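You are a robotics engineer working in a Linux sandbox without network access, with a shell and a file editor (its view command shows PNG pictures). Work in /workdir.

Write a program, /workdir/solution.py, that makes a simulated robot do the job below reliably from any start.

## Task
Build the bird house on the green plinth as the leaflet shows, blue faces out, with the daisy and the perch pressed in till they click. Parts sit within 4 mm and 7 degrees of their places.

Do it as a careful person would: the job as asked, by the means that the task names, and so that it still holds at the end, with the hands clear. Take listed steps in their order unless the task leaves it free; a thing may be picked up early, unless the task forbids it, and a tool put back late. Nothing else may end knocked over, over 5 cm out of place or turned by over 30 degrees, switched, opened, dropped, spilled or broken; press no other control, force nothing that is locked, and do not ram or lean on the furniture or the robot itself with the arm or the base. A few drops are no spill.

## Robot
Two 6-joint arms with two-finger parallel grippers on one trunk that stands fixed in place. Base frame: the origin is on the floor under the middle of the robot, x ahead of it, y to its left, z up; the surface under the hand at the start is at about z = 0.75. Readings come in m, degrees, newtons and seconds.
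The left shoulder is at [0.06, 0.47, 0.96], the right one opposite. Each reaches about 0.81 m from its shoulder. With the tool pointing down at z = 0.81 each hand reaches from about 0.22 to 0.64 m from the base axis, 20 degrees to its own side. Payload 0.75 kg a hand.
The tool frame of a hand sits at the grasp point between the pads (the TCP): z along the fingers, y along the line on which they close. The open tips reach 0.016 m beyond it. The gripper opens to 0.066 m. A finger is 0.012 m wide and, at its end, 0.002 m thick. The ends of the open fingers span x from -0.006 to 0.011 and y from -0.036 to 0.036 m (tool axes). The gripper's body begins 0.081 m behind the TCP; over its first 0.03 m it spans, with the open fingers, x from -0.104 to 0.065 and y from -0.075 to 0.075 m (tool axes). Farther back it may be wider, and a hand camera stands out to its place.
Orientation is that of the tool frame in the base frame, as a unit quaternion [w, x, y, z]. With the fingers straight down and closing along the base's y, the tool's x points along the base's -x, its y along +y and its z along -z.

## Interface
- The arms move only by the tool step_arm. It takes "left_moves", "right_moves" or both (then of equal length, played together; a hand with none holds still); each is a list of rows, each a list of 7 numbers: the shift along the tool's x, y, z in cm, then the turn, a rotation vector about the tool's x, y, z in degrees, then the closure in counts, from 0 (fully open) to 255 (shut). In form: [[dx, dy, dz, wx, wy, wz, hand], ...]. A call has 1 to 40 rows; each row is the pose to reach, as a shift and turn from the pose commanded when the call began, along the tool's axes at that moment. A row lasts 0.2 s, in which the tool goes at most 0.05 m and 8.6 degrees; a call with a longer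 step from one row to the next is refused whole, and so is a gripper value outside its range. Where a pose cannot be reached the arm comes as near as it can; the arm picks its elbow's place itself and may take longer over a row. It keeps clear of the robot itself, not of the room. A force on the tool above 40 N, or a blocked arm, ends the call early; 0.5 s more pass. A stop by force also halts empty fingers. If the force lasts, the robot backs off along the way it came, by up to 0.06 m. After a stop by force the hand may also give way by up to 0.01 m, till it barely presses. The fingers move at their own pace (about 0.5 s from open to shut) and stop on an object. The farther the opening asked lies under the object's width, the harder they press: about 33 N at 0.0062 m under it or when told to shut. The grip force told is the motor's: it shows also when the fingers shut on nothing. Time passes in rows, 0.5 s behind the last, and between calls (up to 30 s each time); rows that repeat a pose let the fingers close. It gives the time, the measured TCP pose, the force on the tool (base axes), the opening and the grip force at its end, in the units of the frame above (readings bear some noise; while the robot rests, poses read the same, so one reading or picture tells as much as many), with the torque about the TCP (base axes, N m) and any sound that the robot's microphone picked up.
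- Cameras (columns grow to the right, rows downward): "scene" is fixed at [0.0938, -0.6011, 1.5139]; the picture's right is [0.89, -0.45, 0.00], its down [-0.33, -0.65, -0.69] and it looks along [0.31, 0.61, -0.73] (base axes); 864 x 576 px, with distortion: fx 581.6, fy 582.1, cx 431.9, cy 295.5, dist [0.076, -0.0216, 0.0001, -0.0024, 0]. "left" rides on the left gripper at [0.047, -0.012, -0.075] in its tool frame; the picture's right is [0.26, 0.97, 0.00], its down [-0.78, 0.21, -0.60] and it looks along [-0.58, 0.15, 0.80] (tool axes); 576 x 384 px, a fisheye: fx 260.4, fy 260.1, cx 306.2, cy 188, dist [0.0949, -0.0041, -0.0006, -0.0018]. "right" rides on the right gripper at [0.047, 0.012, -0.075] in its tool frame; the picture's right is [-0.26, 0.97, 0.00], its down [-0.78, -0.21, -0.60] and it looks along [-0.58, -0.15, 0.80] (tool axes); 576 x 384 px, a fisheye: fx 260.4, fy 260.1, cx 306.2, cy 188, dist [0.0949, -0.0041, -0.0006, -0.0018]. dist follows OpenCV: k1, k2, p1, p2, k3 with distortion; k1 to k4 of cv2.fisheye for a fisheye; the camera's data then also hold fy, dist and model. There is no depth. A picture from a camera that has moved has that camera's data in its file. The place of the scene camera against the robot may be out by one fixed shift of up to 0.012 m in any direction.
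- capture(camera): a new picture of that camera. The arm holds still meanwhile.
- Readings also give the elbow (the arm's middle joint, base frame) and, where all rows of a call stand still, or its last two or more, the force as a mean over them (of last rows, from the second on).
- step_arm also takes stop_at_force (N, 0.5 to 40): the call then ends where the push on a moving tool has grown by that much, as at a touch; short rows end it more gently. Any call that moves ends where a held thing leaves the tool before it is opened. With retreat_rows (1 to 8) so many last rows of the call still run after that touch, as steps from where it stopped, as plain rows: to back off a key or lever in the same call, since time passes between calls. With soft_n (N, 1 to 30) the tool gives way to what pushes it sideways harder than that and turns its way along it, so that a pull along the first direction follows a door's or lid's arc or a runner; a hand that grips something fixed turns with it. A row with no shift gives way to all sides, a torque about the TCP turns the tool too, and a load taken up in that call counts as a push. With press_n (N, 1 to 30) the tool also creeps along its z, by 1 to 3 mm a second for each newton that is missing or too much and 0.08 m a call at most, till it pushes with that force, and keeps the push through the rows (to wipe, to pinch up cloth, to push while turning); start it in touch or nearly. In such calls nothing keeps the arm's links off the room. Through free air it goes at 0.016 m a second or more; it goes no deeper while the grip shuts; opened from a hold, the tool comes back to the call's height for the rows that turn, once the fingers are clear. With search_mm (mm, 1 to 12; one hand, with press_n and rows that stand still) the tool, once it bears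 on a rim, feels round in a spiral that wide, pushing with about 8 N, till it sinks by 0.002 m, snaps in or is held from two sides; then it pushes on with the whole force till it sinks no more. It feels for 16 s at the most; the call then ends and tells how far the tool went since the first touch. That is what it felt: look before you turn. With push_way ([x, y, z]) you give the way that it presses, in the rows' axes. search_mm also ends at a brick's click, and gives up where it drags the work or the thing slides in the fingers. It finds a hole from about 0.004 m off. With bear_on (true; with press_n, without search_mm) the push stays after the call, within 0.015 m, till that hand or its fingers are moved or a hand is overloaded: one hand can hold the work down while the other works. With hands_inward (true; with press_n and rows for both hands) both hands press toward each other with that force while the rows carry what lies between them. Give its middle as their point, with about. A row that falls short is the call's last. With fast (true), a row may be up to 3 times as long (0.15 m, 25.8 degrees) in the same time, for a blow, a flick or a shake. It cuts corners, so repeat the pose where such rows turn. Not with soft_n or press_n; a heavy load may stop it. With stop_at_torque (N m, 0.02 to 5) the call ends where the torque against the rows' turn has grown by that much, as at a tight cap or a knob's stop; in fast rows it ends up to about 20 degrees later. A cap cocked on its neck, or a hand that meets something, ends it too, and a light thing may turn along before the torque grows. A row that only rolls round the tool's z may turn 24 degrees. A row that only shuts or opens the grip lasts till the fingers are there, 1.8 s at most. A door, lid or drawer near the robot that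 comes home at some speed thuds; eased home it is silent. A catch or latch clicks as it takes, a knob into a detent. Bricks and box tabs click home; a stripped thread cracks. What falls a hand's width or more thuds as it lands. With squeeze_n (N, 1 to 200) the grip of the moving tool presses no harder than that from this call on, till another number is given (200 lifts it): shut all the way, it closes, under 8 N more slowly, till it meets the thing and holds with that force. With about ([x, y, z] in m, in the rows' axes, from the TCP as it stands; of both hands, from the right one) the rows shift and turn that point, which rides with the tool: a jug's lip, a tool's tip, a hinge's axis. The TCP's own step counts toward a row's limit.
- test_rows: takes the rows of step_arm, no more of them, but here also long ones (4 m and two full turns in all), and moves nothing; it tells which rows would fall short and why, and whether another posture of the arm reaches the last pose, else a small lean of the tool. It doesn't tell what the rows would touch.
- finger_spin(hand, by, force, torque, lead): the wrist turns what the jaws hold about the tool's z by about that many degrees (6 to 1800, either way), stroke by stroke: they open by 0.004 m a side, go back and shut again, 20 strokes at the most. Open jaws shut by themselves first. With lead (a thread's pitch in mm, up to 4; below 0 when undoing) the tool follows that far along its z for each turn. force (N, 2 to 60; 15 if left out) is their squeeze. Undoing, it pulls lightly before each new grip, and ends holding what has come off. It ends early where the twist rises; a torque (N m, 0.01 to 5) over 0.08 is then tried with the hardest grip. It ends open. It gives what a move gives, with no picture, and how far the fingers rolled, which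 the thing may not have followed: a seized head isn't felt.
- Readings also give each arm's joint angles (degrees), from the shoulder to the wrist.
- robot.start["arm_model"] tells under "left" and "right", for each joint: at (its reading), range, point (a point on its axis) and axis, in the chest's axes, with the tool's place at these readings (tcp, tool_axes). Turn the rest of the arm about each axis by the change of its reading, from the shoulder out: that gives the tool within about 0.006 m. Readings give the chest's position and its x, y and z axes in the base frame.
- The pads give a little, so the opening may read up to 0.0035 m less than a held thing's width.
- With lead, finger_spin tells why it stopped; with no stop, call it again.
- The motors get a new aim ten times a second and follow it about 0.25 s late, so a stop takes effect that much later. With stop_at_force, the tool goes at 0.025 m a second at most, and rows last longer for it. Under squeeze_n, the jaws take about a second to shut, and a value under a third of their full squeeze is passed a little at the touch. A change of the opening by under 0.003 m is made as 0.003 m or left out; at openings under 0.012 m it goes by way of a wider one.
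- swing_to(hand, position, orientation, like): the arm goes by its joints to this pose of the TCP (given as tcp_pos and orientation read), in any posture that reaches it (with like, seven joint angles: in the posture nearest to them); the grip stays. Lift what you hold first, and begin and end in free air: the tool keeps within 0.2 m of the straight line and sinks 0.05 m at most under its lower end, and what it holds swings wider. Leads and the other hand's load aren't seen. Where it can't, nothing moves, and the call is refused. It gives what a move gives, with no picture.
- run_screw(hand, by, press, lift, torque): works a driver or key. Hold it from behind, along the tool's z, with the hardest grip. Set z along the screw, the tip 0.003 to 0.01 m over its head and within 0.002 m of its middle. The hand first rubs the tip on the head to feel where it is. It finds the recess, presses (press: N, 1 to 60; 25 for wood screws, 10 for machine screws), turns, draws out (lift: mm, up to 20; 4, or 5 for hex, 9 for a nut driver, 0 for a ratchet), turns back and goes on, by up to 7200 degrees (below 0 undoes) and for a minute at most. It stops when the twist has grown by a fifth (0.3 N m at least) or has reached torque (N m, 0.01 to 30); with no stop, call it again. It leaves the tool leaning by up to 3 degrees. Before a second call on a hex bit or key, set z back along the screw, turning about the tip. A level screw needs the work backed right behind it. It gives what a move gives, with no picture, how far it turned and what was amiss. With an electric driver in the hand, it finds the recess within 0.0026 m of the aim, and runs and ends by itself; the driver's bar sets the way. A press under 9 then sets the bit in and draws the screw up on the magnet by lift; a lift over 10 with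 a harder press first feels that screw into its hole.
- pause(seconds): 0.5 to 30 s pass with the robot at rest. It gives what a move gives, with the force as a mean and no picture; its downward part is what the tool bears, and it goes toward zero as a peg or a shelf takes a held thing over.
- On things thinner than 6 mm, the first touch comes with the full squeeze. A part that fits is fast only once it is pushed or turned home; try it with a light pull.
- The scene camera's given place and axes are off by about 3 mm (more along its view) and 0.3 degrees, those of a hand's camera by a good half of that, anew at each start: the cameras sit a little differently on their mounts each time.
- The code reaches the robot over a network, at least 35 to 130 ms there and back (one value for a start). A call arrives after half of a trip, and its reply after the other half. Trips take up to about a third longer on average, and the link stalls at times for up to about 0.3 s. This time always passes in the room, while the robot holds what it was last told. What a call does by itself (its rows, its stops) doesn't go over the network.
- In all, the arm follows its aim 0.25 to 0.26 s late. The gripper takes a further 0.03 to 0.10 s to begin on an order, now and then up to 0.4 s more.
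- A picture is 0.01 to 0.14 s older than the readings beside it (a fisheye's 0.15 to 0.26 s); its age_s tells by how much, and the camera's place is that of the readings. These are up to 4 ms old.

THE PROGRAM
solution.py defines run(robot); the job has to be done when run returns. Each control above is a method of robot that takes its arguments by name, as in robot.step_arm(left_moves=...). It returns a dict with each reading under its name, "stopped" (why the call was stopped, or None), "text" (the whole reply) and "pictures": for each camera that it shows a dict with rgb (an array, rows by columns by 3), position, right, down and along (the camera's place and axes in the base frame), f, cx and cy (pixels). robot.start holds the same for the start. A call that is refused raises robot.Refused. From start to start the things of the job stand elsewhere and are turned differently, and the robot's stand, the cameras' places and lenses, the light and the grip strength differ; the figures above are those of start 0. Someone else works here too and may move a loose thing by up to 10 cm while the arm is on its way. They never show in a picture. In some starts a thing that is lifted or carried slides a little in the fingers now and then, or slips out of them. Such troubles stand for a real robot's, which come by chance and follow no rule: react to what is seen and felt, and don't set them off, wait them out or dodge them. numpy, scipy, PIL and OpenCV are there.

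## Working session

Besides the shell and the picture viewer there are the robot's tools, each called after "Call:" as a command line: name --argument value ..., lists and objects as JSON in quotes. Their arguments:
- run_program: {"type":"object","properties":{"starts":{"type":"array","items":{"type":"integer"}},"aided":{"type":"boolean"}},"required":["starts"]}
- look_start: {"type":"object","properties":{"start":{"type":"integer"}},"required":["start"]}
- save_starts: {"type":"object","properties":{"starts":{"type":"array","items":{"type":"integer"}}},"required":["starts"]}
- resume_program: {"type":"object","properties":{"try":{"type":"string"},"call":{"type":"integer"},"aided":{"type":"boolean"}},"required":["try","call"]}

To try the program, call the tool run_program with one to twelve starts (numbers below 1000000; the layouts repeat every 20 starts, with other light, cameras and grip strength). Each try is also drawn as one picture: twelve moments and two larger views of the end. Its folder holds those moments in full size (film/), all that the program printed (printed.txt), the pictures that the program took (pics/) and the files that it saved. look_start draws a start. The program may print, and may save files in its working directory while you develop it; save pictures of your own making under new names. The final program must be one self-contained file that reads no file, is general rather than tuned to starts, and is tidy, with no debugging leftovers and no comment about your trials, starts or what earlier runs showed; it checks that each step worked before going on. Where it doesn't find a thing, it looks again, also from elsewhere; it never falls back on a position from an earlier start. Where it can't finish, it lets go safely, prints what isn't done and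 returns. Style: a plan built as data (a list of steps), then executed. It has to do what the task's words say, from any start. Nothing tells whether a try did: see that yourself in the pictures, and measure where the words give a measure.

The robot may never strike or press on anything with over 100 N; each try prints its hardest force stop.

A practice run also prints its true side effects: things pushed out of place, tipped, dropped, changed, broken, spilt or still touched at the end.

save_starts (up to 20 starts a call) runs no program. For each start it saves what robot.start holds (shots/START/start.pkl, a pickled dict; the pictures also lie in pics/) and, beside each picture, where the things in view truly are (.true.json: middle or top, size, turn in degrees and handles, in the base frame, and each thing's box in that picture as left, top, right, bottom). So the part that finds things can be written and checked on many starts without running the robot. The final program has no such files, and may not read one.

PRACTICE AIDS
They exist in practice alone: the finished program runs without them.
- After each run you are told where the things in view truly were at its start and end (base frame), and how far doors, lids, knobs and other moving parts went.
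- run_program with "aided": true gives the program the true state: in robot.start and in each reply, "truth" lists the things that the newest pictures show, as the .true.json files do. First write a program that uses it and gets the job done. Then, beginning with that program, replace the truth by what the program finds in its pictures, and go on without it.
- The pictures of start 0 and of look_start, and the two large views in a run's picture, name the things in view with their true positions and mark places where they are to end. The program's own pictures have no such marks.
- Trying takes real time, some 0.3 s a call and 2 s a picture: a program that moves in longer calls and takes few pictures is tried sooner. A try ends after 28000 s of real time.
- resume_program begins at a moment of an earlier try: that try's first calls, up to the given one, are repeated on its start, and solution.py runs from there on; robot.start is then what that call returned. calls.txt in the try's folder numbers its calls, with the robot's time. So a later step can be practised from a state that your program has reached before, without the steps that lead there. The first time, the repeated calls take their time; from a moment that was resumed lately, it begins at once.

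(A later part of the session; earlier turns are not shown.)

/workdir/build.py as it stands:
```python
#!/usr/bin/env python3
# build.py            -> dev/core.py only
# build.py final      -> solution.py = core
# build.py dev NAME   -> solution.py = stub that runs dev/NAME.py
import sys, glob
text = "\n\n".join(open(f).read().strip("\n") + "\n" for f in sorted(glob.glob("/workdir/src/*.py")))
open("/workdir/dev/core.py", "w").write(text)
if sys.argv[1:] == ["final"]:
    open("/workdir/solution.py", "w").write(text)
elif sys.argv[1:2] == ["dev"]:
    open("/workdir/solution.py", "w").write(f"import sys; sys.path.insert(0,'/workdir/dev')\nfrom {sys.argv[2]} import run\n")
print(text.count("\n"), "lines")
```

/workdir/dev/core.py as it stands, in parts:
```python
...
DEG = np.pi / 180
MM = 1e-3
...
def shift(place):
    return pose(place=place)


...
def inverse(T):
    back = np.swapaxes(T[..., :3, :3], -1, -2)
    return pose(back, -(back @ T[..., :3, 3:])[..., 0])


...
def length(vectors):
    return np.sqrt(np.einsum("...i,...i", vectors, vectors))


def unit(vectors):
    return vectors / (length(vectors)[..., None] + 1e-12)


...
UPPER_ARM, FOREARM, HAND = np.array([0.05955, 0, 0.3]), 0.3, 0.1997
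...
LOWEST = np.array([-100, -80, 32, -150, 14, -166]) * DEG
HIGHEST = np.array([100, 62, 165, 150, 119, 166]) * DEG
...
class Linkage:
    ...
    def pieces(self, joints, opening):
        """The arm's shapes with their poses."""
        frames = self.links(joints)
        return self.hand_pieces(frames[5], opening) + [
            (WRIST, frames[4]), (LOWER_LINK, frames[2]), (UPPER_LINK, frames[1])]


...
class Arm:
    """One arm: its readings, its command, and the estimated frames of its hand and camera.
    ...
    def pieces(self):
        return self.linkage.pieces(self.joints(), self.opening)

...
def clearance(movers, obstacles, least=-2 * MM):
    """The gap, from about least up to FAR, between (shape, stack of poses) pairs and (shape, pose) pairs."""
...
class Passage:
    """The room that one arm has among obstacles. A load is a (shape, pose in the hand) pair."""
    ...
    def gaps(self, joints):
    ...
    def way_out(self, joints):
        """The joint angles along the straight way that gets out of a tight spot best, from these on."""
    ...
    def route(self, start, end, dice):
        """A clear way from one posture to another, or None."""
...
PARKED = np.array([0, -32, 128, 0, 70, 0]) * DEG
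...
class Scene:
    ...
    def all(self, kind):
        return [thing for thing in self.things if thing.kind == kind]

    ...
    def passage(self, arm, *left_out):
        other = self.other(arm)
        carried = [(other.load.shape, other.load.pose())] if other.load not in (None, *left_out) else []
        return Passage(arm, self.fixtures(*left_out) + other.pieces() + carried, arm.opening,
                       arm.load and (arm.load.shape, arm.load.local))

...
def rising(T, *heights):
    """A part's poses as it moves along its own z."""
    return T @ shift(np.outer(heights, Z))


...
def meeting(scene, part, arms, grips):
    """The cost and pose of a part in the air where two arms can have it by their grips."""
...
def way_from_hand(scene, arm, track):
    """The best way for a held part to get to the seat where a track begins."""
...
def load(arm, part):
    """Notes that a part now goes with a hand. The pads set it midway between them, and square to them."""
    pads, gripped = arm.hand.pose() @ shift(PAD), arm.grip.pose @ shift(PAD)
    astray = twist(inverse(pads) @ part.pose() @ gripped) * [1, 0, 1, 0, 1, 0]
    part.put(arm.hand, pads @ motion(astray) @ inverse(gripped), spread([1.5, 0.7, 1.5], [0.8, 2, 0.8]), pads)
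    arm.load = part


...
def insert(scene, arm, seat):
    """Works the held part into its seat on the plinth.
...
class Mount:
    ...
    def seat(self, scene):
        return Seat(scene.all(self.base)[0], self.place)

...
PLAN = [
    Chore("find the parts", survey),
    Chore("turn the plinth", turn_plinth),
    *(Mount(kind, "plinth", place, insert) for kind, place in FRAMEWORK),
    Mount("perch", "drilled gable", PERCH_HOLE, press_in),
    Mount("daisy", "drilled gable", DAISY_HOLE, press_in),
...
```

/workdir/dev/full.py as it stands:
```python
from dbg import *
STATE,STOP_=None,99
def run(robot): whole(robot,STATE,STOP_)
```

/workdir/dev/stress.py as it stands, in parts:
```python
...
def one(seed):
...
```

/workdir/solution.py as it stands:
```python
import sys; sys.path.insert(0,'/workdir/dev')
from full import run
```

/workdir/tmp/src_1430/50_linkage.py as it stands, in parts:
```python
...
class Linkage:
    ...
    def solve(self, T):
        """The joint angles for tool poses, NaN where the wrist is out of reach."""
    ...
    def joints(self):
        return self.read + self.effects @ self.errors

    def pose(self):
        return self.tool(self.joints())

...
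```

```bash
cd /workdir; cat src/50_linkage.py | sed -n 1,110p; cat > tmp/b2.py <<'EOF'
import sys; sys.path[:0]=['dev','tmp']
from stress import *
sc=pickle.load(open(f'tmp/stress/16_1.pkl','rb'))
for t in sc.things: t.rest=None
L,R=sc.arms; seat=PLAN[10].seat(sc); track=rising(seat.pose(),0,.0025,.017)
w=way_from_hand(sc,R,track); print(w.cost,w.next_grip is None)
goal=R.linkage.solve(w.meeting@inverse(R.load.local)); print((goal/DEG).round())
P=sc.passage(R); q=R.joints(); print(P.gaps(np.array([q,goal])), R.hand.pose().round(3))
out=P.way_out(q); print((out/DEG).round(),P.gaps(out))
print(P.route(q,PARKED,sc.dice) is None, P.route(PARKED,goal,sc.dice) is None)
for t in sc.things:
    g=Passage(R,[(t.shape,t.pose())],R.opening,(R.load.shape,R.load.local)).gaps(q[None])[0]
    print(t.kind,round(g*1e3),end='; ')
print(Passage(R,[],R.opening).gaps(q[None]))
EOF
OMP_NUM_THREADS=1 python3 tmp/b2.py
```

```text
# ------------------------------------------------------------------------------ the arms' geometry

UPPER_ARM, FOREARM, HAND = np.array([0.05955, 0, 0.3]), 0.3, 0.1997
JOINT_AXES = np.array([Z, Y, Y, Z, Y, Z])
JOINT_PLACES = np.array([0 * Z, 0 * Z, UPPER_ARM, FOREARM * Z, 0 * Z, HAND * Z])
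# The working range keeps off the joints' stops, the stretched elbow and the straight wrist.
LOWEST = np.array([-100, -80, 32, -150, 14, -166]) * DEG
HIGHEST = np.array([100, 62, 165, 150, 119, 166]) * DEG
WIDEST = 0.066


def draw_finger(side):
    """A finger in the tool's frame, with its pad in the plane y = 0."""
    blade = [(16, 0, 8, 0, 2), (6, -5, 11, 0.8, 6.5), (-42, -23, 21, 6, 26), (-56, -24, 21, 7.5, 26)]
    root = [(-37, 0, 22, 5.5, 24), (-46, -24, 29, 6.5, 26), (-56, -24, 27, 7.5, 26), (-74, -20, 21, 7.5, 26)]
    finger = Shape(5)
    for sections in (blade, root):
        finger.solid(np.array([(x, side * y, z) for z, *xy in sections for x, y in product(xy[:2], xy[2:])]))
    return finger.done()


def draw_palm(side):
    palm = Shape(12).block(rectangle(0, 0, 42, 152), -100, -78).block(rectangle(-12, 0, 52, 44), -138, -86)
    return palm.block(rectangle(-70, 0, 68, 44), -143, -104).block(rectangle(44, 15 * side, 44, 24), -95, -71).done()


FINGERS = draw_finger(1), draw_finger(-1)
WRIST = Shape(18).block(rectangle(0, 0, 58, 58), -22, 66).done()
LOWER_LINK = Shape(22).block(rectangle(0, 0, 60, 64), -30, 300).done()
UPPER_LINK = Shape(30).block(rectangle(15, 0, 100, 80), -100, 330).done()


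class Linkage:
    """An arm's kinematics, and how its joints truly stand for what they read."""

    def __init__(self, belief, shoulder):
        self.belief, self.shoulder = belief, np.array(shoulder)
        self.palm = draw_palm(-np.sign(shoulder[1]))
        self.read = np.zeros(6)
        self.errors = np.zeros(12)
        self.index = belief.enlist(self, np.r_[np.full(6, 2.0), 0, 0.1, 0.1, 0.3, 0.3, 0] * DEG)

    def links(self, joints):
        """The frame after each joint; the last is the tool's."""
        T, frames = shift(self.shoulder), []
        for i, (axis, place) in enumerate(zip(JOINT_AXES, JOINT_PLACES)):
            T = T @ shift(place) @ turn(axis, joints[..., i])
            frames.append(T)
        return frames

    def tool(self, joints):
        return self.links(joints)[-1]

    def solve(self, T):
        """The joint angles for tool poses, NaN where the wrist is out of reach."""
        x, y, z = np.moveaxis(T[..., :3, 3] - HAND * T[..., :3, 2] - self.shoulder, -1, 0)
        upper, kink = length(UPPER_ARM), np.arctan2(UPPER_ARM[0], UPPER_ARM[2])
        cosine = (x * x + y * y + z * z - upper ** 2 - FOREARM ** 2) / (2 * upper * FOREARM)
        bend = np.arccos(np.clip(cosine, -1, 1))
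        waist = np.arctan2(y, x)
        lift = np.arctan2(np.hypot(x, y), z) - np.arctan2(FOREARM * np.sin(bend), upper + FOREARM * np.cos(bend))
        W = turn(Y, -lift - bend) @ turn(Z, -waist) @ T
        joints = np.stack([waist, lift - kink, bend + kink, np.arctan2(W[..., 1, 2], W[..., 0, 2]),
                           np.arccos(W[..., 2, 2].clip(-1, 1)), np.arctan2(W[..., 2, 1], -W[..., 2, 0])], -1)
        return np.where((np.abs(cosine) < 1)[..., None], joints, np.nan)

    def screws(self, joints):
        """The twist about the base frame's origin that each joint gives, in columns."""
        return np.array([adjoint(T)[:, 3:] @ axis for T, axis in zip(self.links(joints), JOINT_AXES)]).T

    def weight(self, joints):
        """The torque that the arm's weight puts on each joint."""
        frames, torques = self.links(joints), np.zeros(np.shape(joints))
        for link, place, newtons in ((1, UPPER_ARM / 2, 8), (2, FOREARM * Z / 2, 8), (5, -0.11 * Z, 9)):
            centre = carry(frames[link], place[None])[..., 0, :]
            for i, T in enumerate(frames[:link + 1]):
                torques[..., i] += (np.cross(centre - T[..., :3, 3], -newtons * Z) * (T[..., :3, :3] @ JOINT_AXES[i])).sum(-1)
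        return torques

    def excess(self, joints):
        """How far the joints stand beyond their readings: each has an offset, and bends under weight."""
        return self.errors[:6] + self.errors[6:] * self.weight(joints)

    def note(self, T):
        self.read = self.solve(T)
        self.effects = np.c_[np.eye(6), np.diag(self.weight(self.read))]

    def joints(self):
        return self.read + self.effects @ self.errors

    def pose(self):
        return self.tool(self.joints())

    def jacobian(self):
        rows = np.zeros((6, len(self.belief.covariance)))
        rows[:, self.index] = self.screws(self.joints()) @ self.effects
        return rows

    def correct(self, step):
        self.errors = self.errors + step

    def hand_pieces(self, T, opening):
        return [(self.palm, T)] + [(finger, T @ shift(np.multiply.outer(side * opening / 2, Y)))
                                   for finger, side in zip(FINGERS, (1, -1))]

    def pieces(self, joints, opening):
        """The arm's shapes with their poses."""
        frames = self.links(joints)
        return self.hand_pieces(frames[5], opening) + [
            (WRIST, frames[4]), (LOWER_LINK, frames[2]), (UPPER_LINK, frames[1])]
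14.069930537189824 False
[ 55.  32.  63.   6.  45. -90.]
[0.01 0.03] [[-0.05  0.96  0.27  0.31]
 [ 0.89 -0.08  0.46 -0.45]
 [ 0.46  0.26 -0.85  0.8 ]
 [ 0.    0.    0.    1.  ]]
[[-20.   7. 151.  66.  35.  12.]] [0.01]
True False
plinth 13; roof 13; left board 13; post 13; post 13; post 13; post 13; wall 13; wall 13; drilled gable 13; plain gable 13; right board 13; fence 13; fence 13; leaflet 13; lamp 13; daisy 13; perch 0; [0.01]
```

```bash
cd /workdir; cat >> tmp/b2.py <<'EOF'
print()
line=R.linkage.solve(shift(np.outer(np.arange(0,.2,.02),Z))@R.hand.pose())
*hand,wrist,lower,upper=R.linkage.pieces(line,np.full(len(line),R.opening))
print((line/DEG).round())
print('trunk',clearance([*hand,wrist,lower],[(TRUNK,SAME)])*1e3)
print('lower',clearance(hand,[lower])*1e3+12)
print('upper',clearance(hand,[upper])*1e3-2)
print('all',P.gaps(line)*1e3)
EOF
OMP_NUM_THREADS=1 python3 tmp/b2.py | tail -n 15
```

```text
[[-20.   7. 151.  66.  35.  12.]
 [-20.   2. 150.  59.  38.  20.]
 [-20.  -3. 149.  53.  41.  28.]
 [-20.  -8. 148.  48.  44.  34.]
 [-20. -12. 147.  44.  48.  40.]
 [-20. -15. 145.  41.  52.  44.]
 [-20. -18. 143.  39.  56.  48.]
 [-20. -21. 140.  37.  60.  52.]
 [-20. -23. 138.  36.  64.  55.]
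 [-20. -25. 135.  34.  68.  58.]]
trunk [13.03 16.47 23.51 32.   32.   32.   32.   32.   32.   32.  ]
lower [44.   44.   44.   36.95 32.21 31.46 27.75 29.09 26.92 24.39]
upper [30. 30. 30. 30. 30. 30. 30. 30. 30. 30.]
all [13.03 14.63 16.28 19.41 30.   30.   27.75 29.09 26.92 24.39]
```

```bash
cd /workdir; cat > tmp/e.py <<'EOF'
import sys; sys.path.insert(0,'tmp'); from ed import sub
sub('65','''        for direction in unit(np.array([*product((0, 1, -1), repeat=3)][1:])) @ T[:3, :3].T:
''','''        for direction in [Z, *unit(np.array([*product((0, 1, -1), repeat=3)][1:])) @ T[:3, :3].T]:
''')
sub('65','''            ways.append((gaps.max() + 0.01 * direction[2], line[:gaps.argmax() + 1]))
''','''            ways.append((gaps.max() + MM * direction[2] * gaps.argmax(), line[:gaps.argmax() + 1]))
''')
sub('65','''        if (way := self.direct_route(start, end, dice)) is None:
            out, back = self.way_out(start), self.way_out(end)
            if (way := self.direct_route(out[-1], back[-1], dice)) is not None:
                return np.r_[out, way, back[::-1]]
        return way

    def direct_route(self, start, end, dice, margin=0.018):
''','''        if (way := self.direct_route(start, end, dice, 0.018)) is not None:
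            return way
        out, back = self.way_out(start), self.way_out(end)
        for margin in (0.018, 0.009):
            if (way := self.direct_route(out[-1], back[-1], dice, margin)) is not None:
                return np.r_[out, way, back[::-1]]
        return None

    def direct_route(self, start, end, dice, margin):
''')
EOF
python3 tmp/e.py; ./build.py; export OMP_NUM_THREADS=1; python3 tmp/b2.py | sed -n 1,18p; cat > tmp/b3.py <<'EOF'
import sys; sys.path[:0]=['dev','tmp']
from stress import *
import stress
s0=Arm.send
def send2(s,aims,**o):
    a=np.array(aims); over=np.maximum(LOWEST-a,a-HIGHEST).max()/DEG
    if over>15: print(G.step,s.name,(s.joints()/DEG).round(),'\n',(a/DEG).round()[::2])
    s0(s,aims,**o)
Arm.send=send2
one(int(sys.argv[1]))
EOF
python3 tmp/b3.py 17 & python3 dev/stress.py 16 17; wait
```

```text
2507 lines
14.069930537189824 False
[ 55.  32.  63.   6.  45. -90.]
[0.01 0.03] [[-0.05  0.96  0.27  0.31]
 [ 0.89 -0.08  0.46 -0.45]
 [ 0.46  0.26 -0.85  0.8 ]
 [ 0.    0.    0.    1.  ]]
[[-20.   7. 151.  66.  35.  12.]
 [-20.   5. 151.  63.  36.  15.]
 [-20.   3. 150.  60.  37.  19.]
 [-20.   1. 150.  57.  38.  22.]
 [-20.  -1. 150.  55.  39.  25.]
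 [-20.  -3. 149.  53.  41.  28.]
 [-20.  -5. 149.  51.  42.  30.]
 [-20.  -7. 149.  49.  44.  33.]
 [-20.  -9. 148.  47.  45.  35.]] [0.01 0.01 0.01 0.01 0.02 0.02 0.02 0.02 0.02]
False False
plinth 13; roof 13; left board 13; post 13; post 13; post 13; post 13; wall 13; wall 13; drilled gable 13; plain gable 13; right board 13; fence 13; fence 13; leaflet 13; lamp 13; daisy 13; perch 0; [0.01]

16 L16 roof moved 44,19 (0.386 -0.009 5) ok 78s
12 right [ 15.  12. 119.  -4.  39.  18.] 
 [[  19.    6.  120.   -7.   42.   18.]
 [  25.   -4.  122.   -6.   46.   14.]
 [  30.  -14.  123.   -4.   50.    9.]
 [  36.  -24.  124.   -3.   54.    5.]
 [  42.  -34.  126.   -2.   58.    1.]
 [  48.  -44.  127.   -1.   62.   -4.]
 [  54.  -54.  128.    1.   66.   -8.]
 [  60.  -64.  130.    2.   70.  -12.]
 [-115.  -65.  131.  -23.  165.  146.]
 [  65.  -63.  128.    4.   69.  -16.]
 [  65.  -52.  125.    5.   64.  -16.]
 [  64.  -42.  123.    6.   59.  -16.]
 [  64.  -32.  120.    8.   54.  -16.]
 [  63.  -21.  118.    9.   49.  -16.]
 [  63.  -11.  116.   10.   43.  -16.]
 [  63.   -0.  113.   11.   38.  -16.]
 [  62.   10.  111.   12.   33.  -16.]
 [  62.   20.  108.   13.   28.  -16.]
 [  62.   20.  108.   13.   28.  -16.]]
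17 L17 plinth moved 44,5 (0.347 +0.008 -23) pe> pe> ok 101s 
      10:HIT right right board -4 send2<pinch<pinch_ 
      12:RANGE right send2<approach<insert 4 45
```

```bash
cd /workdir; cat > tmp/e.py <<'EOF'
import sys; sys.path.insert(0,'tmp'); from ed import sub
sub('65','''        able = np.isfinite(joints).all(1)
''','''        able = outreach(joints) > 0.08
''')
sub('65','''def strain(joints):
''','''def outreach(joints):
    """How far the wrist lies ahead of the waist's axis. An arm must not pass over that axis."""
    lift, elbow = joints[..., 1], joints[..., 2]
    return UPPER_ARM[0] * np.cos(lift) + UPPER_ARM[2] * np.sin(lift) + FOREARM * np.sin(lift + elbow)


def strain(joints):
''')
EOF
python3 tmp/e.py; ./build.py final; OMP_NUM_THREADS=1 python3 dev/stress.py 17 18 & OMP_NUM_THREADS=1 python3 dev/stress.py 19 20; wait; python3 -c "import solution"; wc solution.py
```

```text
2513 lines
19 L19 perch moved 56,12 (0.415 +0.139 -13) ok 76s 
      8:!!! the plinth is not where it was
17 L17 plinth moved 44,5 (0.347 +0.008 -23) pe> pe> ok 102s 
      10:HIT right right board -4 pinch<pinch_<take
  2513  14561 120613 solution.py
```

Call:
run_program --starts '[141,142,144,148,156,159]'

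```text
start 141: the program ran to its end; ended at 1533 s after 836 calls; force stops 0; side effects: none; picture: runs/054_start141/film.png
truly, at the start (base frame, m): bird house plinth middle [0.43, -0.088, 0.763], turned 176.0 degrees; grooved post middle [0.363, 0.161, 0.82], turned -96.0 degrees; grooved post middle [0.443, 0.153, 0.82], turned -6.0 degrees; grooved post middle [0.357, 0.097, 0.82], turned -96.0 degrees; grooved post middle [0.436, 0.088, 0.82], turned 174.0 degrees; side wall middle [0.344, 0.284, 0.81], turned -96.0 degrees; side wall middle [0.391, 0.279, 0.81], turned -96.0 degrees; drilled gable middle [0.443, 0.274, 0.841], turned -96.0 degrees; plain gable middle [0.488, 0.269, 0.841], turned -96.0 degrees; picket fence middle [0.415, -0.485, 0.792], turned -91.0 degrees; picket fence middle [0.468, -0.486, 0.792], turned -91.0 degrees; pitched roof middle [0.446, -0.293, 0.809], turned 175.0 degrees; daisy ring middle [0.315, -0.4, 0.767], turned 177.0 degrees; perch peg middle [0.371, -0.448, 0.767], turned -98.0 degrees; parts board middle [0.407, 0.197, 0.765], turned -96.0 degrees; parts board middle [0.412, -0.385, 0.761], turned -91.0 degrees
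truly, at the end (base frame, m): bird house plinth middle [0.347, -0.078, 0.763], turned -9.0 degrees; grooved post middle [0.307, -0.006, 0.813], turned -98.0 degrees; grooved post middle [0.292, -0.105, 0.813], turned -8.0 degrees; grooved post middle [0.406, -0.021, 0.814], turned 172.0 degrees; grooved post middle [0.391, -0.12, 0.813], turned 82.0 degrees; drilled gable middle [0.342, -0.113, 0.854], turned -9.0 degrees; plain gable middle [0.357, -0.013, 0.854], turned 171.0 degrees; picket fence middle [0.392, -0.157, 0.785], turned 171.0 degrees; picket fence middle [0.281, -0.141, 0.785], turned -9.0 degrees; pitched roof middle [0.349, -0.063, 0.909], turned 172.0 degrees; daisy ring middle [0.341, -0.12, 0.847], turned 171.0 degrees; perch peg middle [0.339, -0.135, 0.802], turned -9.0 degrees; parts board middle [0.411, -0.385, 0.761], turned -91.0 degrees; gel swatch tile middle [0.39, -0.6, 0.751], turned -90.0 degrees; thirty second key middle [0.557, -0.659, 0.849], slid to -0.0 (shut 0.0, open 0.002); art brush middle [0.29, -0.69, 0.755], turned -90.0 degrees
truly, parts that move: thirty second key slides from 0 (shut) to 2 (open) mm: -0 at the start, -0 to -0 on the way, -0 at the end; sixty second key slides from 0 (shut) to 2 (open) mm: -0 at the start, -0 to -0 on the way, -0 at the end
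The bird house is built.

start 142: the program ran to its end; ended at 1607 s after 872 calls; force stops 0; side effects: none; picture: runs/054_start142/film.png
truly, at the start (base frame, m): bird house plinth middle [0.402, 0.054, 0.763], turned 110.0 degrees; grooved post middle [0.368, 0.31, 0.82], turned -79.0 degrees; grooved post middle [0.447, 0.325, 0.82], turned 11.0 degrees; grooved post middle [0.38, 0.246, 0.82], turned -79.0 degrees; grooved post middle [0.459, 0.261, 0.82], turned -169.0 degrees; side wall middle [0.314, 0.422, 0.81], turned -79.0 degrees; side wall middle [0.361, 0.431, 0.81], turned -79.0 degrees; drilled gable middle [0.412, 0.44, 0.841], turned -79.0 degrees; plain gable middle [0.456, 0.449, 0.841], turned -79.0 degrees; picket fence middle [0.42, -0.335, 0.792], turned -90.0 degrees; picket fence middle [0.473, -0.335, 0.792], turned -90.0 degrees; pitched roof middle [0.435, -0.175, 0.809], turned -90.0 degrees; daisy ring middle [0.347, -0.287, 0.767], turned -90.0 degrees; perch peg middle [0.53, -0.392, 0.758], turned 141.0 degrees; parts board middle [0.415, -0.235, 0.761], turned -90.0 degrees; leaflet middle [0.649, -0.184, 0.883], turned -91.0 degrees
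truly, at the end (base frame, m): bird house plinth middle [0.37, 0.054, 0.763], turned -13.0 degrees; grooved post middle [0.411, 0.009, 0.813], turned 77.0 degrees; grooved post middle [0.432, 0.107, 0.813], turned 168.0 degrees; grooved post middle [0.313, 0.031, 0.813], turned -13.0 degrees; grooved post middle [0.335, 0.129, 0.813], turned -102.0 degrees; side wall middle [0.324, 0.081, 0.823], turned -102.0 degrees; drilled gable middle [0.362, 0.02, 0.854], turned -13.0 degrees; plain gable middle [0.384, 0.118, 0.854], turned 168.0 degrees; picket fence middle [0.409, -0.027, 0.785], turned 168.0 degrees; picket fence middle [0.3, -0.003, 0.785], turned -13.0 degrees; pitched roof middle [0.373, 0.067, 0.908], turned -13.0 degrees; daisy ring middle [0.361, 0.013, 0.847], turned 167.0 degrees; perch peg middle [0.357, -0.002, 0.802], turned 167.0 degrees; art brush middle [0.29, -0.54, 0.755], turned -90.0 degrees; gel swatch tile middle [0.39, -0.45, 0.751], turned -90.0 degrees; gel swatch tile middle [0.39, -0.54, 0.751], turned -90.0 degrees
truly, parts that move: thirty second key slides from 0 (shut) to 2 (open) mm: -0 at the start, -0 to -0 on the way, -0 at the end; sixty second key slides from 0 (shut) to 2 (open) mm: -0 at the start, -0 to -0 on the way, -0 at the end
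turn the plinth: the plinth is not where it was
The bird house is built.

start 144: the program ran to its end; ended at 3130 s after 1509 calls; force stops 0; side effects: none; picture: runs/054_start144/film.png
truly, at the start (base frame, m): bird house plinth middle [0.395, -0.1, 0.763], turned -90.0 degrees; grooved post middle [0.284, 0.142, 0.82], turned -92.0 degrees; grooved post middle [0.364, 0.139, 0.82], turned -2.0 degrees; grooved post middle [0.282, 0.077, 0.82], turned -92.0 degrees; grooved post middle [0.362, 0.074, 0.82], turned 178.0 degrees; side wall middle [0.255, 0.263, 0.81], turned -92.0 degrees; side wall middle [0.303, 0.261, 0.81], turned -92.0 degrees; drilled gable middle [0.355, 0.259, 0.841], turned -92.0 degrees; plain gable middle [0.401, 0.258, 0.841], turned -92.0 degrees; picket fence middle [0.373, -0.479, 0.792], turned -92.0 degrees; picket fence middle [0.426, -0.481, 0.792], turned -92.0 degrees; pitched roof middle [0.394, -0.319, 0.809], turned -92.0 degrees; daisy ring middle [0.302, -0.428, 0.767], turned -92.0 degrees; perch peg middle [0.471, -0.546, 0.758], turned -51.0 degrees; leaflet middle [0.602, -0.322, 0.883], turned -91.0 degrees; parts board middle [0.372, -0.379, 0.761], turned -92.0 degrees
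truly, at the end (base frame, m): bird house plinth middle [0.371, -0.092, 0.763], turned -12.0 degrees; grooved post middle [0.314, -0.116, 0.813], turned -12.0 degrees; grooved post middle [0.412, -0.137, 0.813], turned 77.0 degrees; grooved post middle [0.335, -0.018, 0.813], turned -102.0 degrees; grooved post middle [0.433, -0.039, 0.813], turned 168.0 degrees; side wall middle [0.422, -0.087, 0.823], turned 78.0 degrees; side wall middle [0.325, -0.066, 0.823], turned -102.0 degrees; drilled gable middle [0.362, -0.127, 0.854], turned -11.0 degrees; plain gable middle [0.383, -0.028, 0.854], turned 168.0 degrees; picket fence middle [0.41, -0.174, 0.785], turned 168.0 degrees; picket fence middle [0.301, -0.15, 0.785], turned -12.0 degrees; pitched roof middle [0.519, -0.161, 0.8], turned 175.0 degrees; daisy ring middle [0.361, -0.133, 0.847], turned -11.0 degrees; perch peg middle [0.358, -0.148, 0.802], turned 168.0 degrees; parts board middle [0.372, -0.379, 0.761], turned -92.0 degrees; gel swatch tile middle [0.34, -0.6, 0.751], turned -90.0 degrees
truly, parts that move: thirty second key slides from 0 (shut) to 2 (open) mm: -0 at the start, -0 to -0 on the way, -0 at the end; sixty second key slides from 0 (shut) to 2 (open) mm: -0 at the start, -0 to -0 on the way, -0 at the end; glue nozzle turns from 0 (shut) to 120 (open) degrees: 120 at the start, 120 to 120 on the way, 120 at the end
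fit a roof to the plinth: the right arm was held up: stopped in row 8 (right hand): the held thing left the tool; the commanded pose is now the measured one
while recovering: the roof is nowhere to be seen
fit a roof to the plinth: the roof is not where it was
fit a roof to the plinth: the roof is not where it was
while recovering: the roof is nowhere to be seen
while recovering: the roof is nowhere to be seen
while recovering: the roof is nowhere to be seen
fit a roof to the plinth: the roof is not where it was
while recovering: the roof is nowhere to be seen
fit a roof to the plinth: the roof is not where it was
fit a roof to the plinth: the roof is not where it was
while recovering: the roof is nowhere to be seen
while recovering: the roof is nowhere to be seen
while recovering: the roof is nowhere to be seen
Not done: fit a roof to the plinth.

start 148: the program ran to its end; ended at 1505 s after 817 calls; force stops 0; side effects: none; picture: runs/054_start148/film.png
truly, at the start (base frame, m): bird house plinth middle [0.377, 0.002, 0.763], turned -93.0 degrees; grooved post middle [0.291, 0.27, 0.82], turned -94.0 degrees; grooved post middle [0.37, 0.264, 0.82], turned -4.0 degrees; grooved post middle [0.286, 0.205, 0.82], turned -94.0 degrees; grooved post middle [0.366, 0.199, 0.82], turned 176.0 degrees; side wall middle [0.267, 0.392, 0.81], turned -94.0 degrees; side wall middle [0.315, 0.388, 0.81], turned -94.0 degrees; drilled gable middle [0.367, 0.385, 0.841], turned -94.0 degrees; plain gable middle [0.412, 0.381, 0.841], turned -94.0 degrees; picket fence middle [0.364, -0.372, 0.792], turned -86.0 degrees; picket fence middle [0.417, -0.368, 0.792], turned -86.0 degrees; pitched roof middle [0.369, -0.211, 0.809], turned -86.0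 degrees; daisy ring middle [0.288, -0.328, 0.767], turned -86.0 degrees; perch peg middle [0.294, -0.396, 0.79], turned -86.0 degrees; parts board middle [0.333, 0.307, 0.765], turned -94.0 degrees; parts board middle [0.353, -0.272, 0.761], turned -86.0 degrees
truly, at the end (base frame, m): bird house plinth middle [0.321, 0.025, 0.763], turned 16.0 degrees; grooved post middle [0.378, 0.005, 0.814], turned 105.0 degrees; grooved post middle [0.351, 0.101, 0.813], turned -163.0 degrees; grooved post middle [0.282, -0.022, 0.814], turned 17.0 degrees; grooved post middle [0.255, 0.074, 0.813], turned -74.0 degrees; side wall middle [0.268, 0.027, 0.823], turned -74.0 degrees; drilled gable middle [0.331, -0.009, 0.854], turned 16.0 degrees; plain gable middle [0.302, 0.087, 0.854], turned -165.0 degrees; picket fence middle [0.394, -0.028, 0.785], turned -164.0 degrees; picket fence middle [0.286, -0.058, 0.785], turned 16.0 degrees; pitched roof middle [0.317, 0.037, 0.909], turned -164.0 degrees; perch peg middle [0.337, -0.031, 0.801], turned 13.0 degrees; gel swatch tile middle [0.34, -0.5, 0.751], turned -90.0 degrees; thirty second key middle [0.507, -0.559, 0.849], slid to -0.0 (shut 0.0, open 0.002); sixty second key middle [0.507, -0.589, 0.849], slid to -0.0 (shut 0.0, open 0.002); gel swatch tile middle [0.34, -0.59, 0.751], turned -90.0 degrees
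truly, parts that move: thirty second key slides from 0 (shut) to 2 (open) mm: -0 at the start, -0 to -0 on the way, -0 at the end; sixty second key slides from 0 (shut) to 2 (open) mm: -0 at the start, -0 to -0 on the way, -0 at the end
The bird house is built.

start 156: the program ran to its end; ended at 1448 s after 790 calls; force stops 0; side effects: none; picture: runs/054_start156/film.png
truly, at the start (base frame, m): bird house plinth middle [0.372, -0.053, 0.763], turned 9.0 degrees; grooved post middle [0.292, 0.2, 0.82], turned -90.0 degrees; grooved post middle [0.372, 0.201, 0.82], turned 0.0 degrees; grooved post middle [0.293, 0.135, 0.82], turned -90.0 degrees; grooved post middle [0.373, 0.136, 0.82], turned -180.0 degrees; side wall middle [0.259, 0.32, 0.81], turned -90.0 degrees; side wall middle [0.307, 0.32, 0.81], turned -90.0 degrees; drilled gable middle [0.359, 0.32, 0.841], turned -90.0 degrees; plain gable middle [0.404, 0.321, 0.841], turned -90.0 degrees; picket fence middle [0.346, -0.433, 0.792], turned -90.0 degrees; picket fence middle [0.399, -0.433, 0.792], turned -90.0 degrees; pitched roof middle [0.36, -0.273, 0.809], turned -90.0 degrees; daisy ring middle [0.272, -0.386, 0.767], turned -90.0 degrees; perch peg middle [0.316, -0.439, 0.767], turned 82.0 degrees; parts board middle [0.34, -0.333, 0.761], turned -90.0 degrees; leaflet middle [0.6, -0.28, 0.883], turned -91.0 degrees
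truly, at the end (base frame, m): bird house plinth middle [0.39, -0.023, 0.763], turned -8.0 degrees; grooved post middle [0.336, -0.051, 0.813], turned -7.0 degrees; grooved post middle [0.449, 0.034, 0.813], turned 172.0 degrees; grooved post middle [0.435, -0.065, 0.813], turned 82.0 degrees; grooved post middle [0.35, 0.048, 0.813], turned -98.0 degrees; side wall middle [0.343, 0.0, 0.823], turned -98.0 degrees; drilled gable middle [0.385, -0.058, 0.854], turned -8.0 degrees; plain gable middle [0.398, 0.041, 0.854], turned 171.0 degrees; picket fence middle [0.325, -0.086, 0.785], turned 172.0 degrees; picket fence middle [0.436, -0.101, 0.785], turned 172.0 degrees; pitched roof middle [0.392, -0.007, 0.909], turned 172.0 degrees; daisy ring middle [0.384, -0.064, 0.847], turned -8.0 degrees; perch peg middle [0.381, -0.08, 0.802], turned -9.0 degrees; gel swatch tile middle [0.34, -0.55, 0.751], turned -90.0 degrees; parts board middle [0.34, -0.333, 0.761], turned -90.0 degrees; thirty second key middle [0.507, -0.609, 0.849], slid to -0.0 (shut 0.0, open 0.002)
truly, parts that move: thirty second key slides from 0 (shut) to 2 (open) mm: -0 at the start, -0 to -0 on the way, -0 at the end; sixty second key slides from 0 (shut) to 2 (open) mm: -0 at the start, -0 to -0 on the way, -0 at the end
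The bird house is built.

start 159: the program ran to its end; ended at 1672 s after 893 calls; force stops 0; side effects: none; picture: runs/054_start159/film.png
truly, at the start (base frame, m): bird house plinth middle [0.367, 0.108, 0.763], turned -94.0 degrees; grooved post middle [0.325, 0.364, 0.82], turned -77.0 degrees; grooved post middle [0.403, 0.382, 0.82], turned 13.0 degrees; grooved post middle [0.34, 0.301, 0.82], turned -77.0 degrees; grooved post middle [0.417, 0.319, 0.82], turned -167.0 degrees; side wall middle [0.266, 0.474, 0.81], turned -77.0 degrees; side wall middle [0.313, 0.484, 0.81], turned -77.0 degrees; drilled gable middle [0.364, 0.496, 0.841], turned -77.0 degrees; plain gable middle [0.408, 0.507, 0.841], turned -77.0 degrees; picket fence middle [0.359, -0.261, 0.792], turned -90.0 degrees; picket fence middle [0.412, -0.261, 0.792], turned -90.0 degrees; pitched roof middle [0.374, -0.101, 0.809], turned -90.0 degrees; daisy ring middle [0.286, -0.213, 0.767], turned -90.0 degrees; perch peg middle [0.268, -0.293, 0.767], turned 24.0 degrees; parts board middle [0.354, -0.161, 0.761], turned -90.0 degrees; leaflet middle [0.607, -0.135, 0.883], turned -89.0 degrees
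truly, at the end (base frame, m): bird house plinth middle [0.397, 0.138, 0.763], turned -16.0 degrees; grooved post middle [0.436, 0.091, 0.813], turned 74.0 degrees; grooved post middle [0.462, 0.187, 0.813], turned 164.0 degrees; grooved post middle [0.339, 0.118, 0.813], turned -15.0 degrees; grooved post middle [0.366, 0.214, 0.813], turned -106.0 degrees; drilled gable middle [0.387, 0.104, 0.854], turned -16.0 degrees; plain gable middle [0.415, 0.201, 0.854], turned 164.0 degrees; picket fence middle [0.431, 0.055, 0.785], turned 164.0 degrees; picket fence middle [0.323, 0.084, 0.785], turned -16.0 degrees; pitched roof middle [0.401, 0.151, 0.908], turned -16.0 degrees; daisy ring middle [0.386, 0.098, 0.847], turned -16.0 degrees; perch peg middle [0.381, 0.082, 0.802], turned -16.0 degrees; parts board middle [0.355, 0.412, 0.765], turned -77.0 degrees; thirty second key middle [0.507, -0.459, 0.849], slid to -0.0 (shut 0.0, open 0.002); sixty second key middle [0.507, -0.489, 0.849], slid to -0.0 (shut 0.0, open 0.002); gel swatch tile middle [0.34, -0.49, 0.751], turned -90.0 degrees
truly, parts that move: thirty second key slides from 0 (shut) to 2 (open) mm: -0 at the start, -0 to -0 on the way, -0 at the end; sixty second key slides from 0 (shut) to 2 (open) mm: -0 at the start, -0 to -0 on the way, -0 at the end; glue nozzle turns from 0 (shut) to 120 (open) degrees: 120 at the start, 120 to 120 on the way, 120 at the end
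The bird house is built.
```

View /workdir/runs/054_start144/film.png

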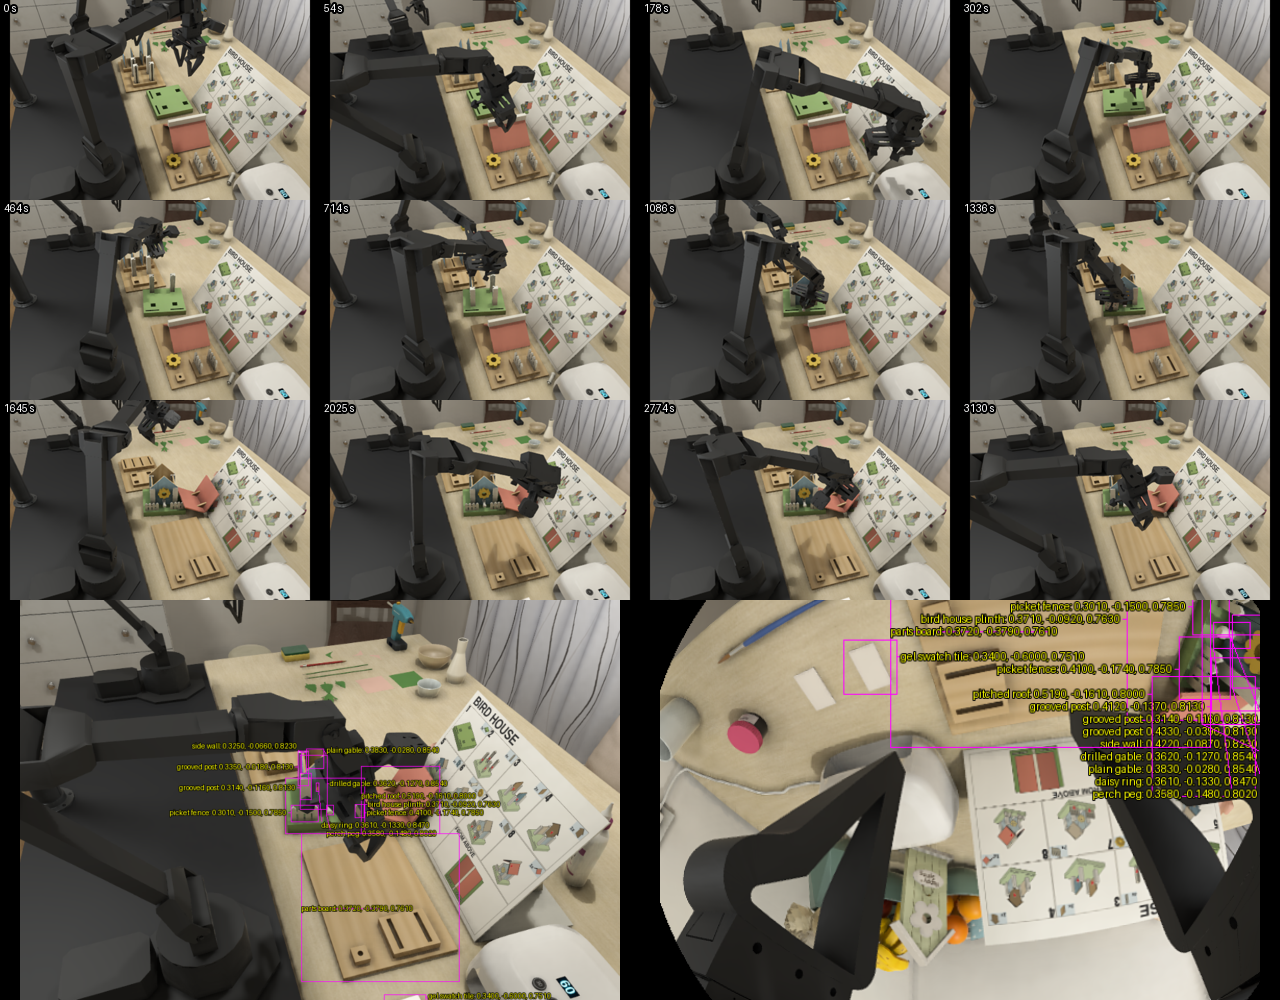

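```bash
cd /workdir; ls runs/054_start144 runs/054_start144/film | head -40; grep -n -i "left the tool\|stopped" runs/054_start144/calls.txt | head; sed -n 880,905p runs/054_start144/calls.txt | cut -c1-200
```

```text
runs/054_start144:
calls.txt
film
film.png
pics
printed.txt
solution.py

runs/054_start144/film:
00_0s.png
01_54s.png
02_178s.png
03_302s.png
04_464s.png
05_714s.png
06_1086s.png
07_1336s.png
08_1645s.png
09_2025s.png
10_2774s.png
11_3130s.png
880 1660.7 s pause
881 1660.8 s capture
882 1664.2 s step_arm
883 1665.8 s pause
884 1665.9 s capture
885 1673.6 s step_arm
886 1675.2 s pause
887 1675.3 s capture
888 1678.9 s step_arm
889 1680.5 s pause
890 1680.6 s capture
891 1688.5 s step_arm
892 1690.1 s pause
893 1690.2 s capture
894 1694.2 s step_arm
895 1695.8 s pause
896 1695.9 s capture
897 1703.7 s step_arm
898 1705.3 s pause
899 1705.4 s capture
900 1708.2 s step_arm
901 1709.8 s pause
902 1709.9 s capture
903 1717.9 s step_arm
904 1719.5 s pause
905 1719.6 s capture
```

```bash
cd /workdir; sed -n 835,880p runs/054_start144/calls.txt | tr '\n' ';'; echo; cat tmp/q.py; ls runs/054_start144/pics | wc -l; grep -l "left the tool" runs/*/out.txt runs/*/printed.txt 2>/dev/null
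```

```text
835 1556.7 s pause;836 1556.8 s capture;837 1560.6 s step_arm;838 1562.2 s pause;839 1562.2 s capture;840 1568.5 s step_arm;841 1570.1 s pause;842 1570.2 s capture;843 1574.5 s step_arm;844 1576.0 s pause;845 1576.1 s capture;846 1579.2 s step_arm;847 1580.8 s pause;848 1580.9 s capture;849 1585.1 s step_arm;850 1586.7 s pause;851 1586.8 s capture;852 1591.6 s step_arm;853 1593.2 s pause;854 1593.3 s capture;855 1599.5 s step_arm;856 1601.1 s pause;857 1601.2 s capture;858 1605.0 s step_arm;859 1606.6 s pause;860 1606.7 s capture;861 1614.1 s step_arm;862 1615.7 s pause;863 1615.8 s capture;864 1618.8 s step_arm;865 1620.4 s pause;866 1620.5 s capture;867 1629.6 s step_arm;868 1631.2 s pause;869 1631.3 s capture;870 1634.5 s step_arm;871 1636.1 s pause;872 1636.2 s capture;873 1644.7 s step_arm;874 1646.3 s pause;875 1646.4 s capture;876 1649.6 s step_arm;877 1651.2 s pause;878 1651.3 s capture;879 1659.1 s step_arm;880 1660.7 s pause;
import sys; sys.path.insert(0,'tmp')
from ov import *
run=glob.glob('runs/'+sys.argv[1]+'*')[0]; Pm=pics(run); out=[]
for n in map(int,sys.argv[2:]):
    ks=sorted(k for k in Pm if k<=n)[-2:]
    out.append(np.hstack([cv2.imread(Pm[k]) for k in ks])); print(ks,[Pm[k].split('/')[-1] for k in ks])
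cv2.imwrite('tmp/a.jpg',np.vstack(out),[1,90])
802
runs/049_start68/out.txt
runs/050_start67/out.txt
runs/050_start69/out.txt
runs/050_start73/out.txt
runs/051_start83/out.txt
runs/053_start124/out.txt
runs/026_start0/printed.txt
runs/049_start68/printed.txt
runs/050_start67/printed.txt
runs/050_start69/printed.txt
runs/050_start73/printed.txt
runs/051_start83/printed.txt
runs/053_start124/printed.txt
runs/054_start144/printed.txt
```

```bash
cd /workdir; grep -n swing_to runs/054_start144/calls.txt | head -20; awk '$1>=745 && $1<=790' runs/054_start144/calls.txt | tr '\n' ';'; echo; for r in 049_start68 053_start124; do grep -n -B6 -A3 "left the tool" runs/$r/out.txt | cut -c1-220 | head -30; done; grep -B3 -A3 "left the tool" runs/026_start0/printed.txt | cut -c1-200 | head
```

```text
1:1 1.1 s swing_to
2:2 1.9 s swing_to
818:818 1525.4 s swing_to
819:819 1526.2 s swing_to
745 1390.1 s step_arm;746 1391.7 s step_arm;747 1393.7 s step_arm;748 1395.3 s pause;749 1395.4 s capture;750 1399.2 s step_arm;751 1402.0 s step_arm;752 1407.1 s step_arm;753 1411.3 s step_arm;754 1412.9 s pause;755 1413.0 s capture;756 1413.2 s capture;757 1416.3 s step_arm;758 1417.9 s step_arm;759 1419.3 s step_arm;760 1420.3 s step_arm;761 1421.9 s step_arm;762 1423.5 s step_arm;763 1425.1 s step_arm;764 1427.7 s step_arm;765 1430.3 s step_arm;766 1433.0 s step_arm;767 1435.6 s step_arm;768 1438.2 s step_arm;769 1439.2 s step_arm;770 1440.8 s pause;771 1440.9 s capture;772 1441.1 s capture;773 1444.0 s step_arm;774 1446.7 s step_arm;775 1448.3 s step_arm;776 1449.9 s step_arm;777 1451.5 s step_arm;778 1454.1 s step_arm;779 1456.7 s step_arm;780 1459.4 s step_arm;781 1462.0 s step_arm;782 1464.6 s step_arm;783 1465.6 s step_arm;784 1467.2 s pause;785 1467.3 s capture;786 1467.5 s capture;787 1470.4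 s step_arm;788 1472.0 s step_arm;789 1473.7 s step_arm;790 1475.3 s step_arm;
371-[757]   seen [-0.4 -0.5 -19.7][-0.1 0.  0.1] slip [0.3 0.3 0.5][ 0.1 -0.   0.1] plinth [-0.1 -0.1  0. ] 
372-  final 0.6mm 0.2deg 
373-=== [757] 1543s step 14 fit a roof to the plinth cpu 194
374-  [757] 1543s way_from_table (0s) 1.0 right 30deg@[ 0.  2. 97.]w14 > None
375-[763] r pic roof:205/0.87 plinth:75/0.98 post:60/0.91 drille:37/0.92 rightb:195/0.96 fence:119/0.86 daisy:38/0.97 perch:56/0.78
376-[766] r pic roof:225/0.82 plinth:81/0.97 post:53/0.93 drille:29/0.96 rightb:204/0.95 fence:132/0.87 perch:27/0.96
377:[769] >>> stopped in row 6 (right hand): the held thing left the tool; the commanded pose is now the measured one
378:  [771] 1555s pick_up failed: the right arm was held up: stopped in row 6 (right hand): the held thing left the tool; the commanded pose is now the measured one
379:!!! [771] 1555s the right arm was held up: stopped in row 6 (right hand): the held thing left the tool; the commanded pose is now the measured one
380-  [771] 1556s recover
381-  [771] 1556s hunt roof [ 365. -214.  840.]
382-[775] r pic plinth:83/0.83 post:39/0.84 wall:24/0.85 drille:47/0.87 rightb:161/0.88 fence:59/0.86 daisy:38/0.87 perch:39/0.91
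392-  [840] 1665s way_from_table (0s) 0.6 right 15deg@[ 0.  0. 97.]w14 > None
393-[846] r pic roof:215/0.90 plinth:79/0.94 post:36/0.93 rightb:242/0.86 fence:84/0.91
394-[849] r pic roof:233/0.88 plinth:74/0.94 post:19/0.95 rightb:228/0.85 fence:97/0.86
395-[855] r pic roof:208/0.88 plinth:69/0.96 post:15/0.98 rightb:183/0.80 fence:79/0.89
396-  [855] 1686s pick_up (21s) [-0.4   0.68  0.56]mm [ 0.07  0.28 -0.33]deg w13.3
397-  [855] 1686s way_from_hand (0s) 0.2 right 15deg@[-0. -0. 97.]w14 > None
398:[856] >>> stopped in row 5 (right hand): the held thing left the tool; the commanded pose is now the measured one
399:!!! [858] 1692s the right arm was held up: stopped in row 5 (right hand): the held thing left the tool; the commanded pose is now the measured one
400-  [858] 1692s recover
401-[865] r pic plinth:70/0.77 roof:250/0.31!0.2 leftbo:108/0.98 rightb:67/0.68 fence:22/0.77 fence:24/0.93
402-[868] r pic plinth:77/0.79 roof:253/0.33!0.2 leftbo:137/0.94 rightb:119/0.76 fence:34/0.90 fence:27/0.84 daisy:37/0.87 perch:29/0.92
    ~~~~~~~~~^^^^^^^^^^^^^^^^^^^^^^^^^^^^^^^^^^^^^^^^^^^^^^^^^^^^^^^^^^^^^^^^^^^^^^^^^^^^^
  File "/workdir/dev/core.py", line 861, in send
    raise Trouble(f"the {self.name} arm was held up: {self.reply['stopped'] or 'out of reach'}")
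core.Trouble: the left arm was held up: stopped in row 6 (left hand): the held thing left the tool; the commanded pose is now the measured one
```

```bash
cd /workdir; awk '$1>=800 && $1<=826' runs/054_start144/calls.txt | tr '\n' ';'; python3 tmp/q.py 054_start144 815 830 845; cat > tmp/b4.py <<'EOF'
import sys; sys.path[:0]=['dev','tmp']
from ov import *
import re
for run in sorted(glob.glob('runs/04[2689]_*')+glob.glob('runs/053_*')):
    try: t=open(run+'/out.txt').read()
    except: continue
    s=[]
    for m in re.finditer(r'seen .* slip \[([^\]]*)\]\[([^\]]*)\]',t):
        a=np.array(m[1].split(),float); b=np.array(m[2].split(),float)
        if length(a)>2.5 or length(b)>5:
            st=re.findall(r'step (\d+) ',t[:m.start()])[-1]; s.append(f'{st}:{length(a):.0f}mm/{length(b):.0f}d')
    print(run[5:],*s)
EOF
python3 tmp/b4.py
```

```text
800 1488.4 s capture;801 1488.6 s capture;802 1491.5 s step_arm;803 1496.2 s step_arm;804 1500.4 s step_arm;805 1504.9 s step_arm;806 1506.5 s pause;807 1506.6 s capture;808 1508.9 s step_arm;809 1510.5 s pause;810 1510.5 s capture;811 1512.5 s step_arm;812 1514.1 s step_arm;813 1516.1 s step_arm;814 1517.7 s pause;815 1517.8 s capture;816 1522.1 s step_arm;817 1524.6 s step_arm;818 1525.4 s swing_to;819 1526.2 s swing_to;820 1527.2 s step_arm;821 1528.8 s step_arm;822 1531.0 s step_arm;823 1532.7 s step_arm;824 1534.9 s step_arm;825 1536.5 s pause;826 1536.5 s capture;[810, 815] ['868_right.png', '873_right.png']
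[826, 829] ['884_right.png', '887_right.png']
[842, 845] ['901_right.png', '904_right.png']
042_start26 14:3mm/1d
042_start28 10:3mm/1d
042_start30 13:3mm/0d
042_start31 12:1mm/5d 13:3mm/0d
042_start32 13:3mm/1d
042_start33 7:2mm/7d 10:1mm/5d 10:3mm/3d
046_start53
046_start54 10:2mm/5d
046_start55 3:3mm/1d 8:1mm/5d 8:4mm/6d 8:3mm/4d 8:0mm/6d 8:5mm/4d 8:5mm/1d
046_start56 5:8mm/2d 9:7mm/1d 9:4mm/2d 9:4mm/2d 9:4mm/2d 9:4mm/2d
046_start58
046_start59 7:3mm/1d
048_start60 10:2mm/9d 10:4mm/9d 13:3mm/0d
048_start62 13:3mm/0d
048_start63 9:3mm/3d 12:3mm/0d 13:4mm/1d
048_start64
048_start75 11:4mm/3d 12:2mm/9d 12:2mm/10d 12:7mm/9d 12:3mm/10d 12:4mm/5d
048_start77 9:3mm/2d 10:3mm/8d
049_start61 7:5mm/0d
049_start65
049_start68 7:3mm/1d 12:3mm/1d
049_start71
049_start80
049_start95 9:4mm/1d 11:3mm/2d
053_start121 8:13mm/2d 11:5mm/1d 11:3mm/2d 14:3mm/0d
053_start124
053_start128
053_start135 7:3mm/1d 11:3mm/2d 13:4mm/1d
053_start139 6:3mm/0d 9:5mm/2d 11:3mm/3d 13:6mm/2d
```

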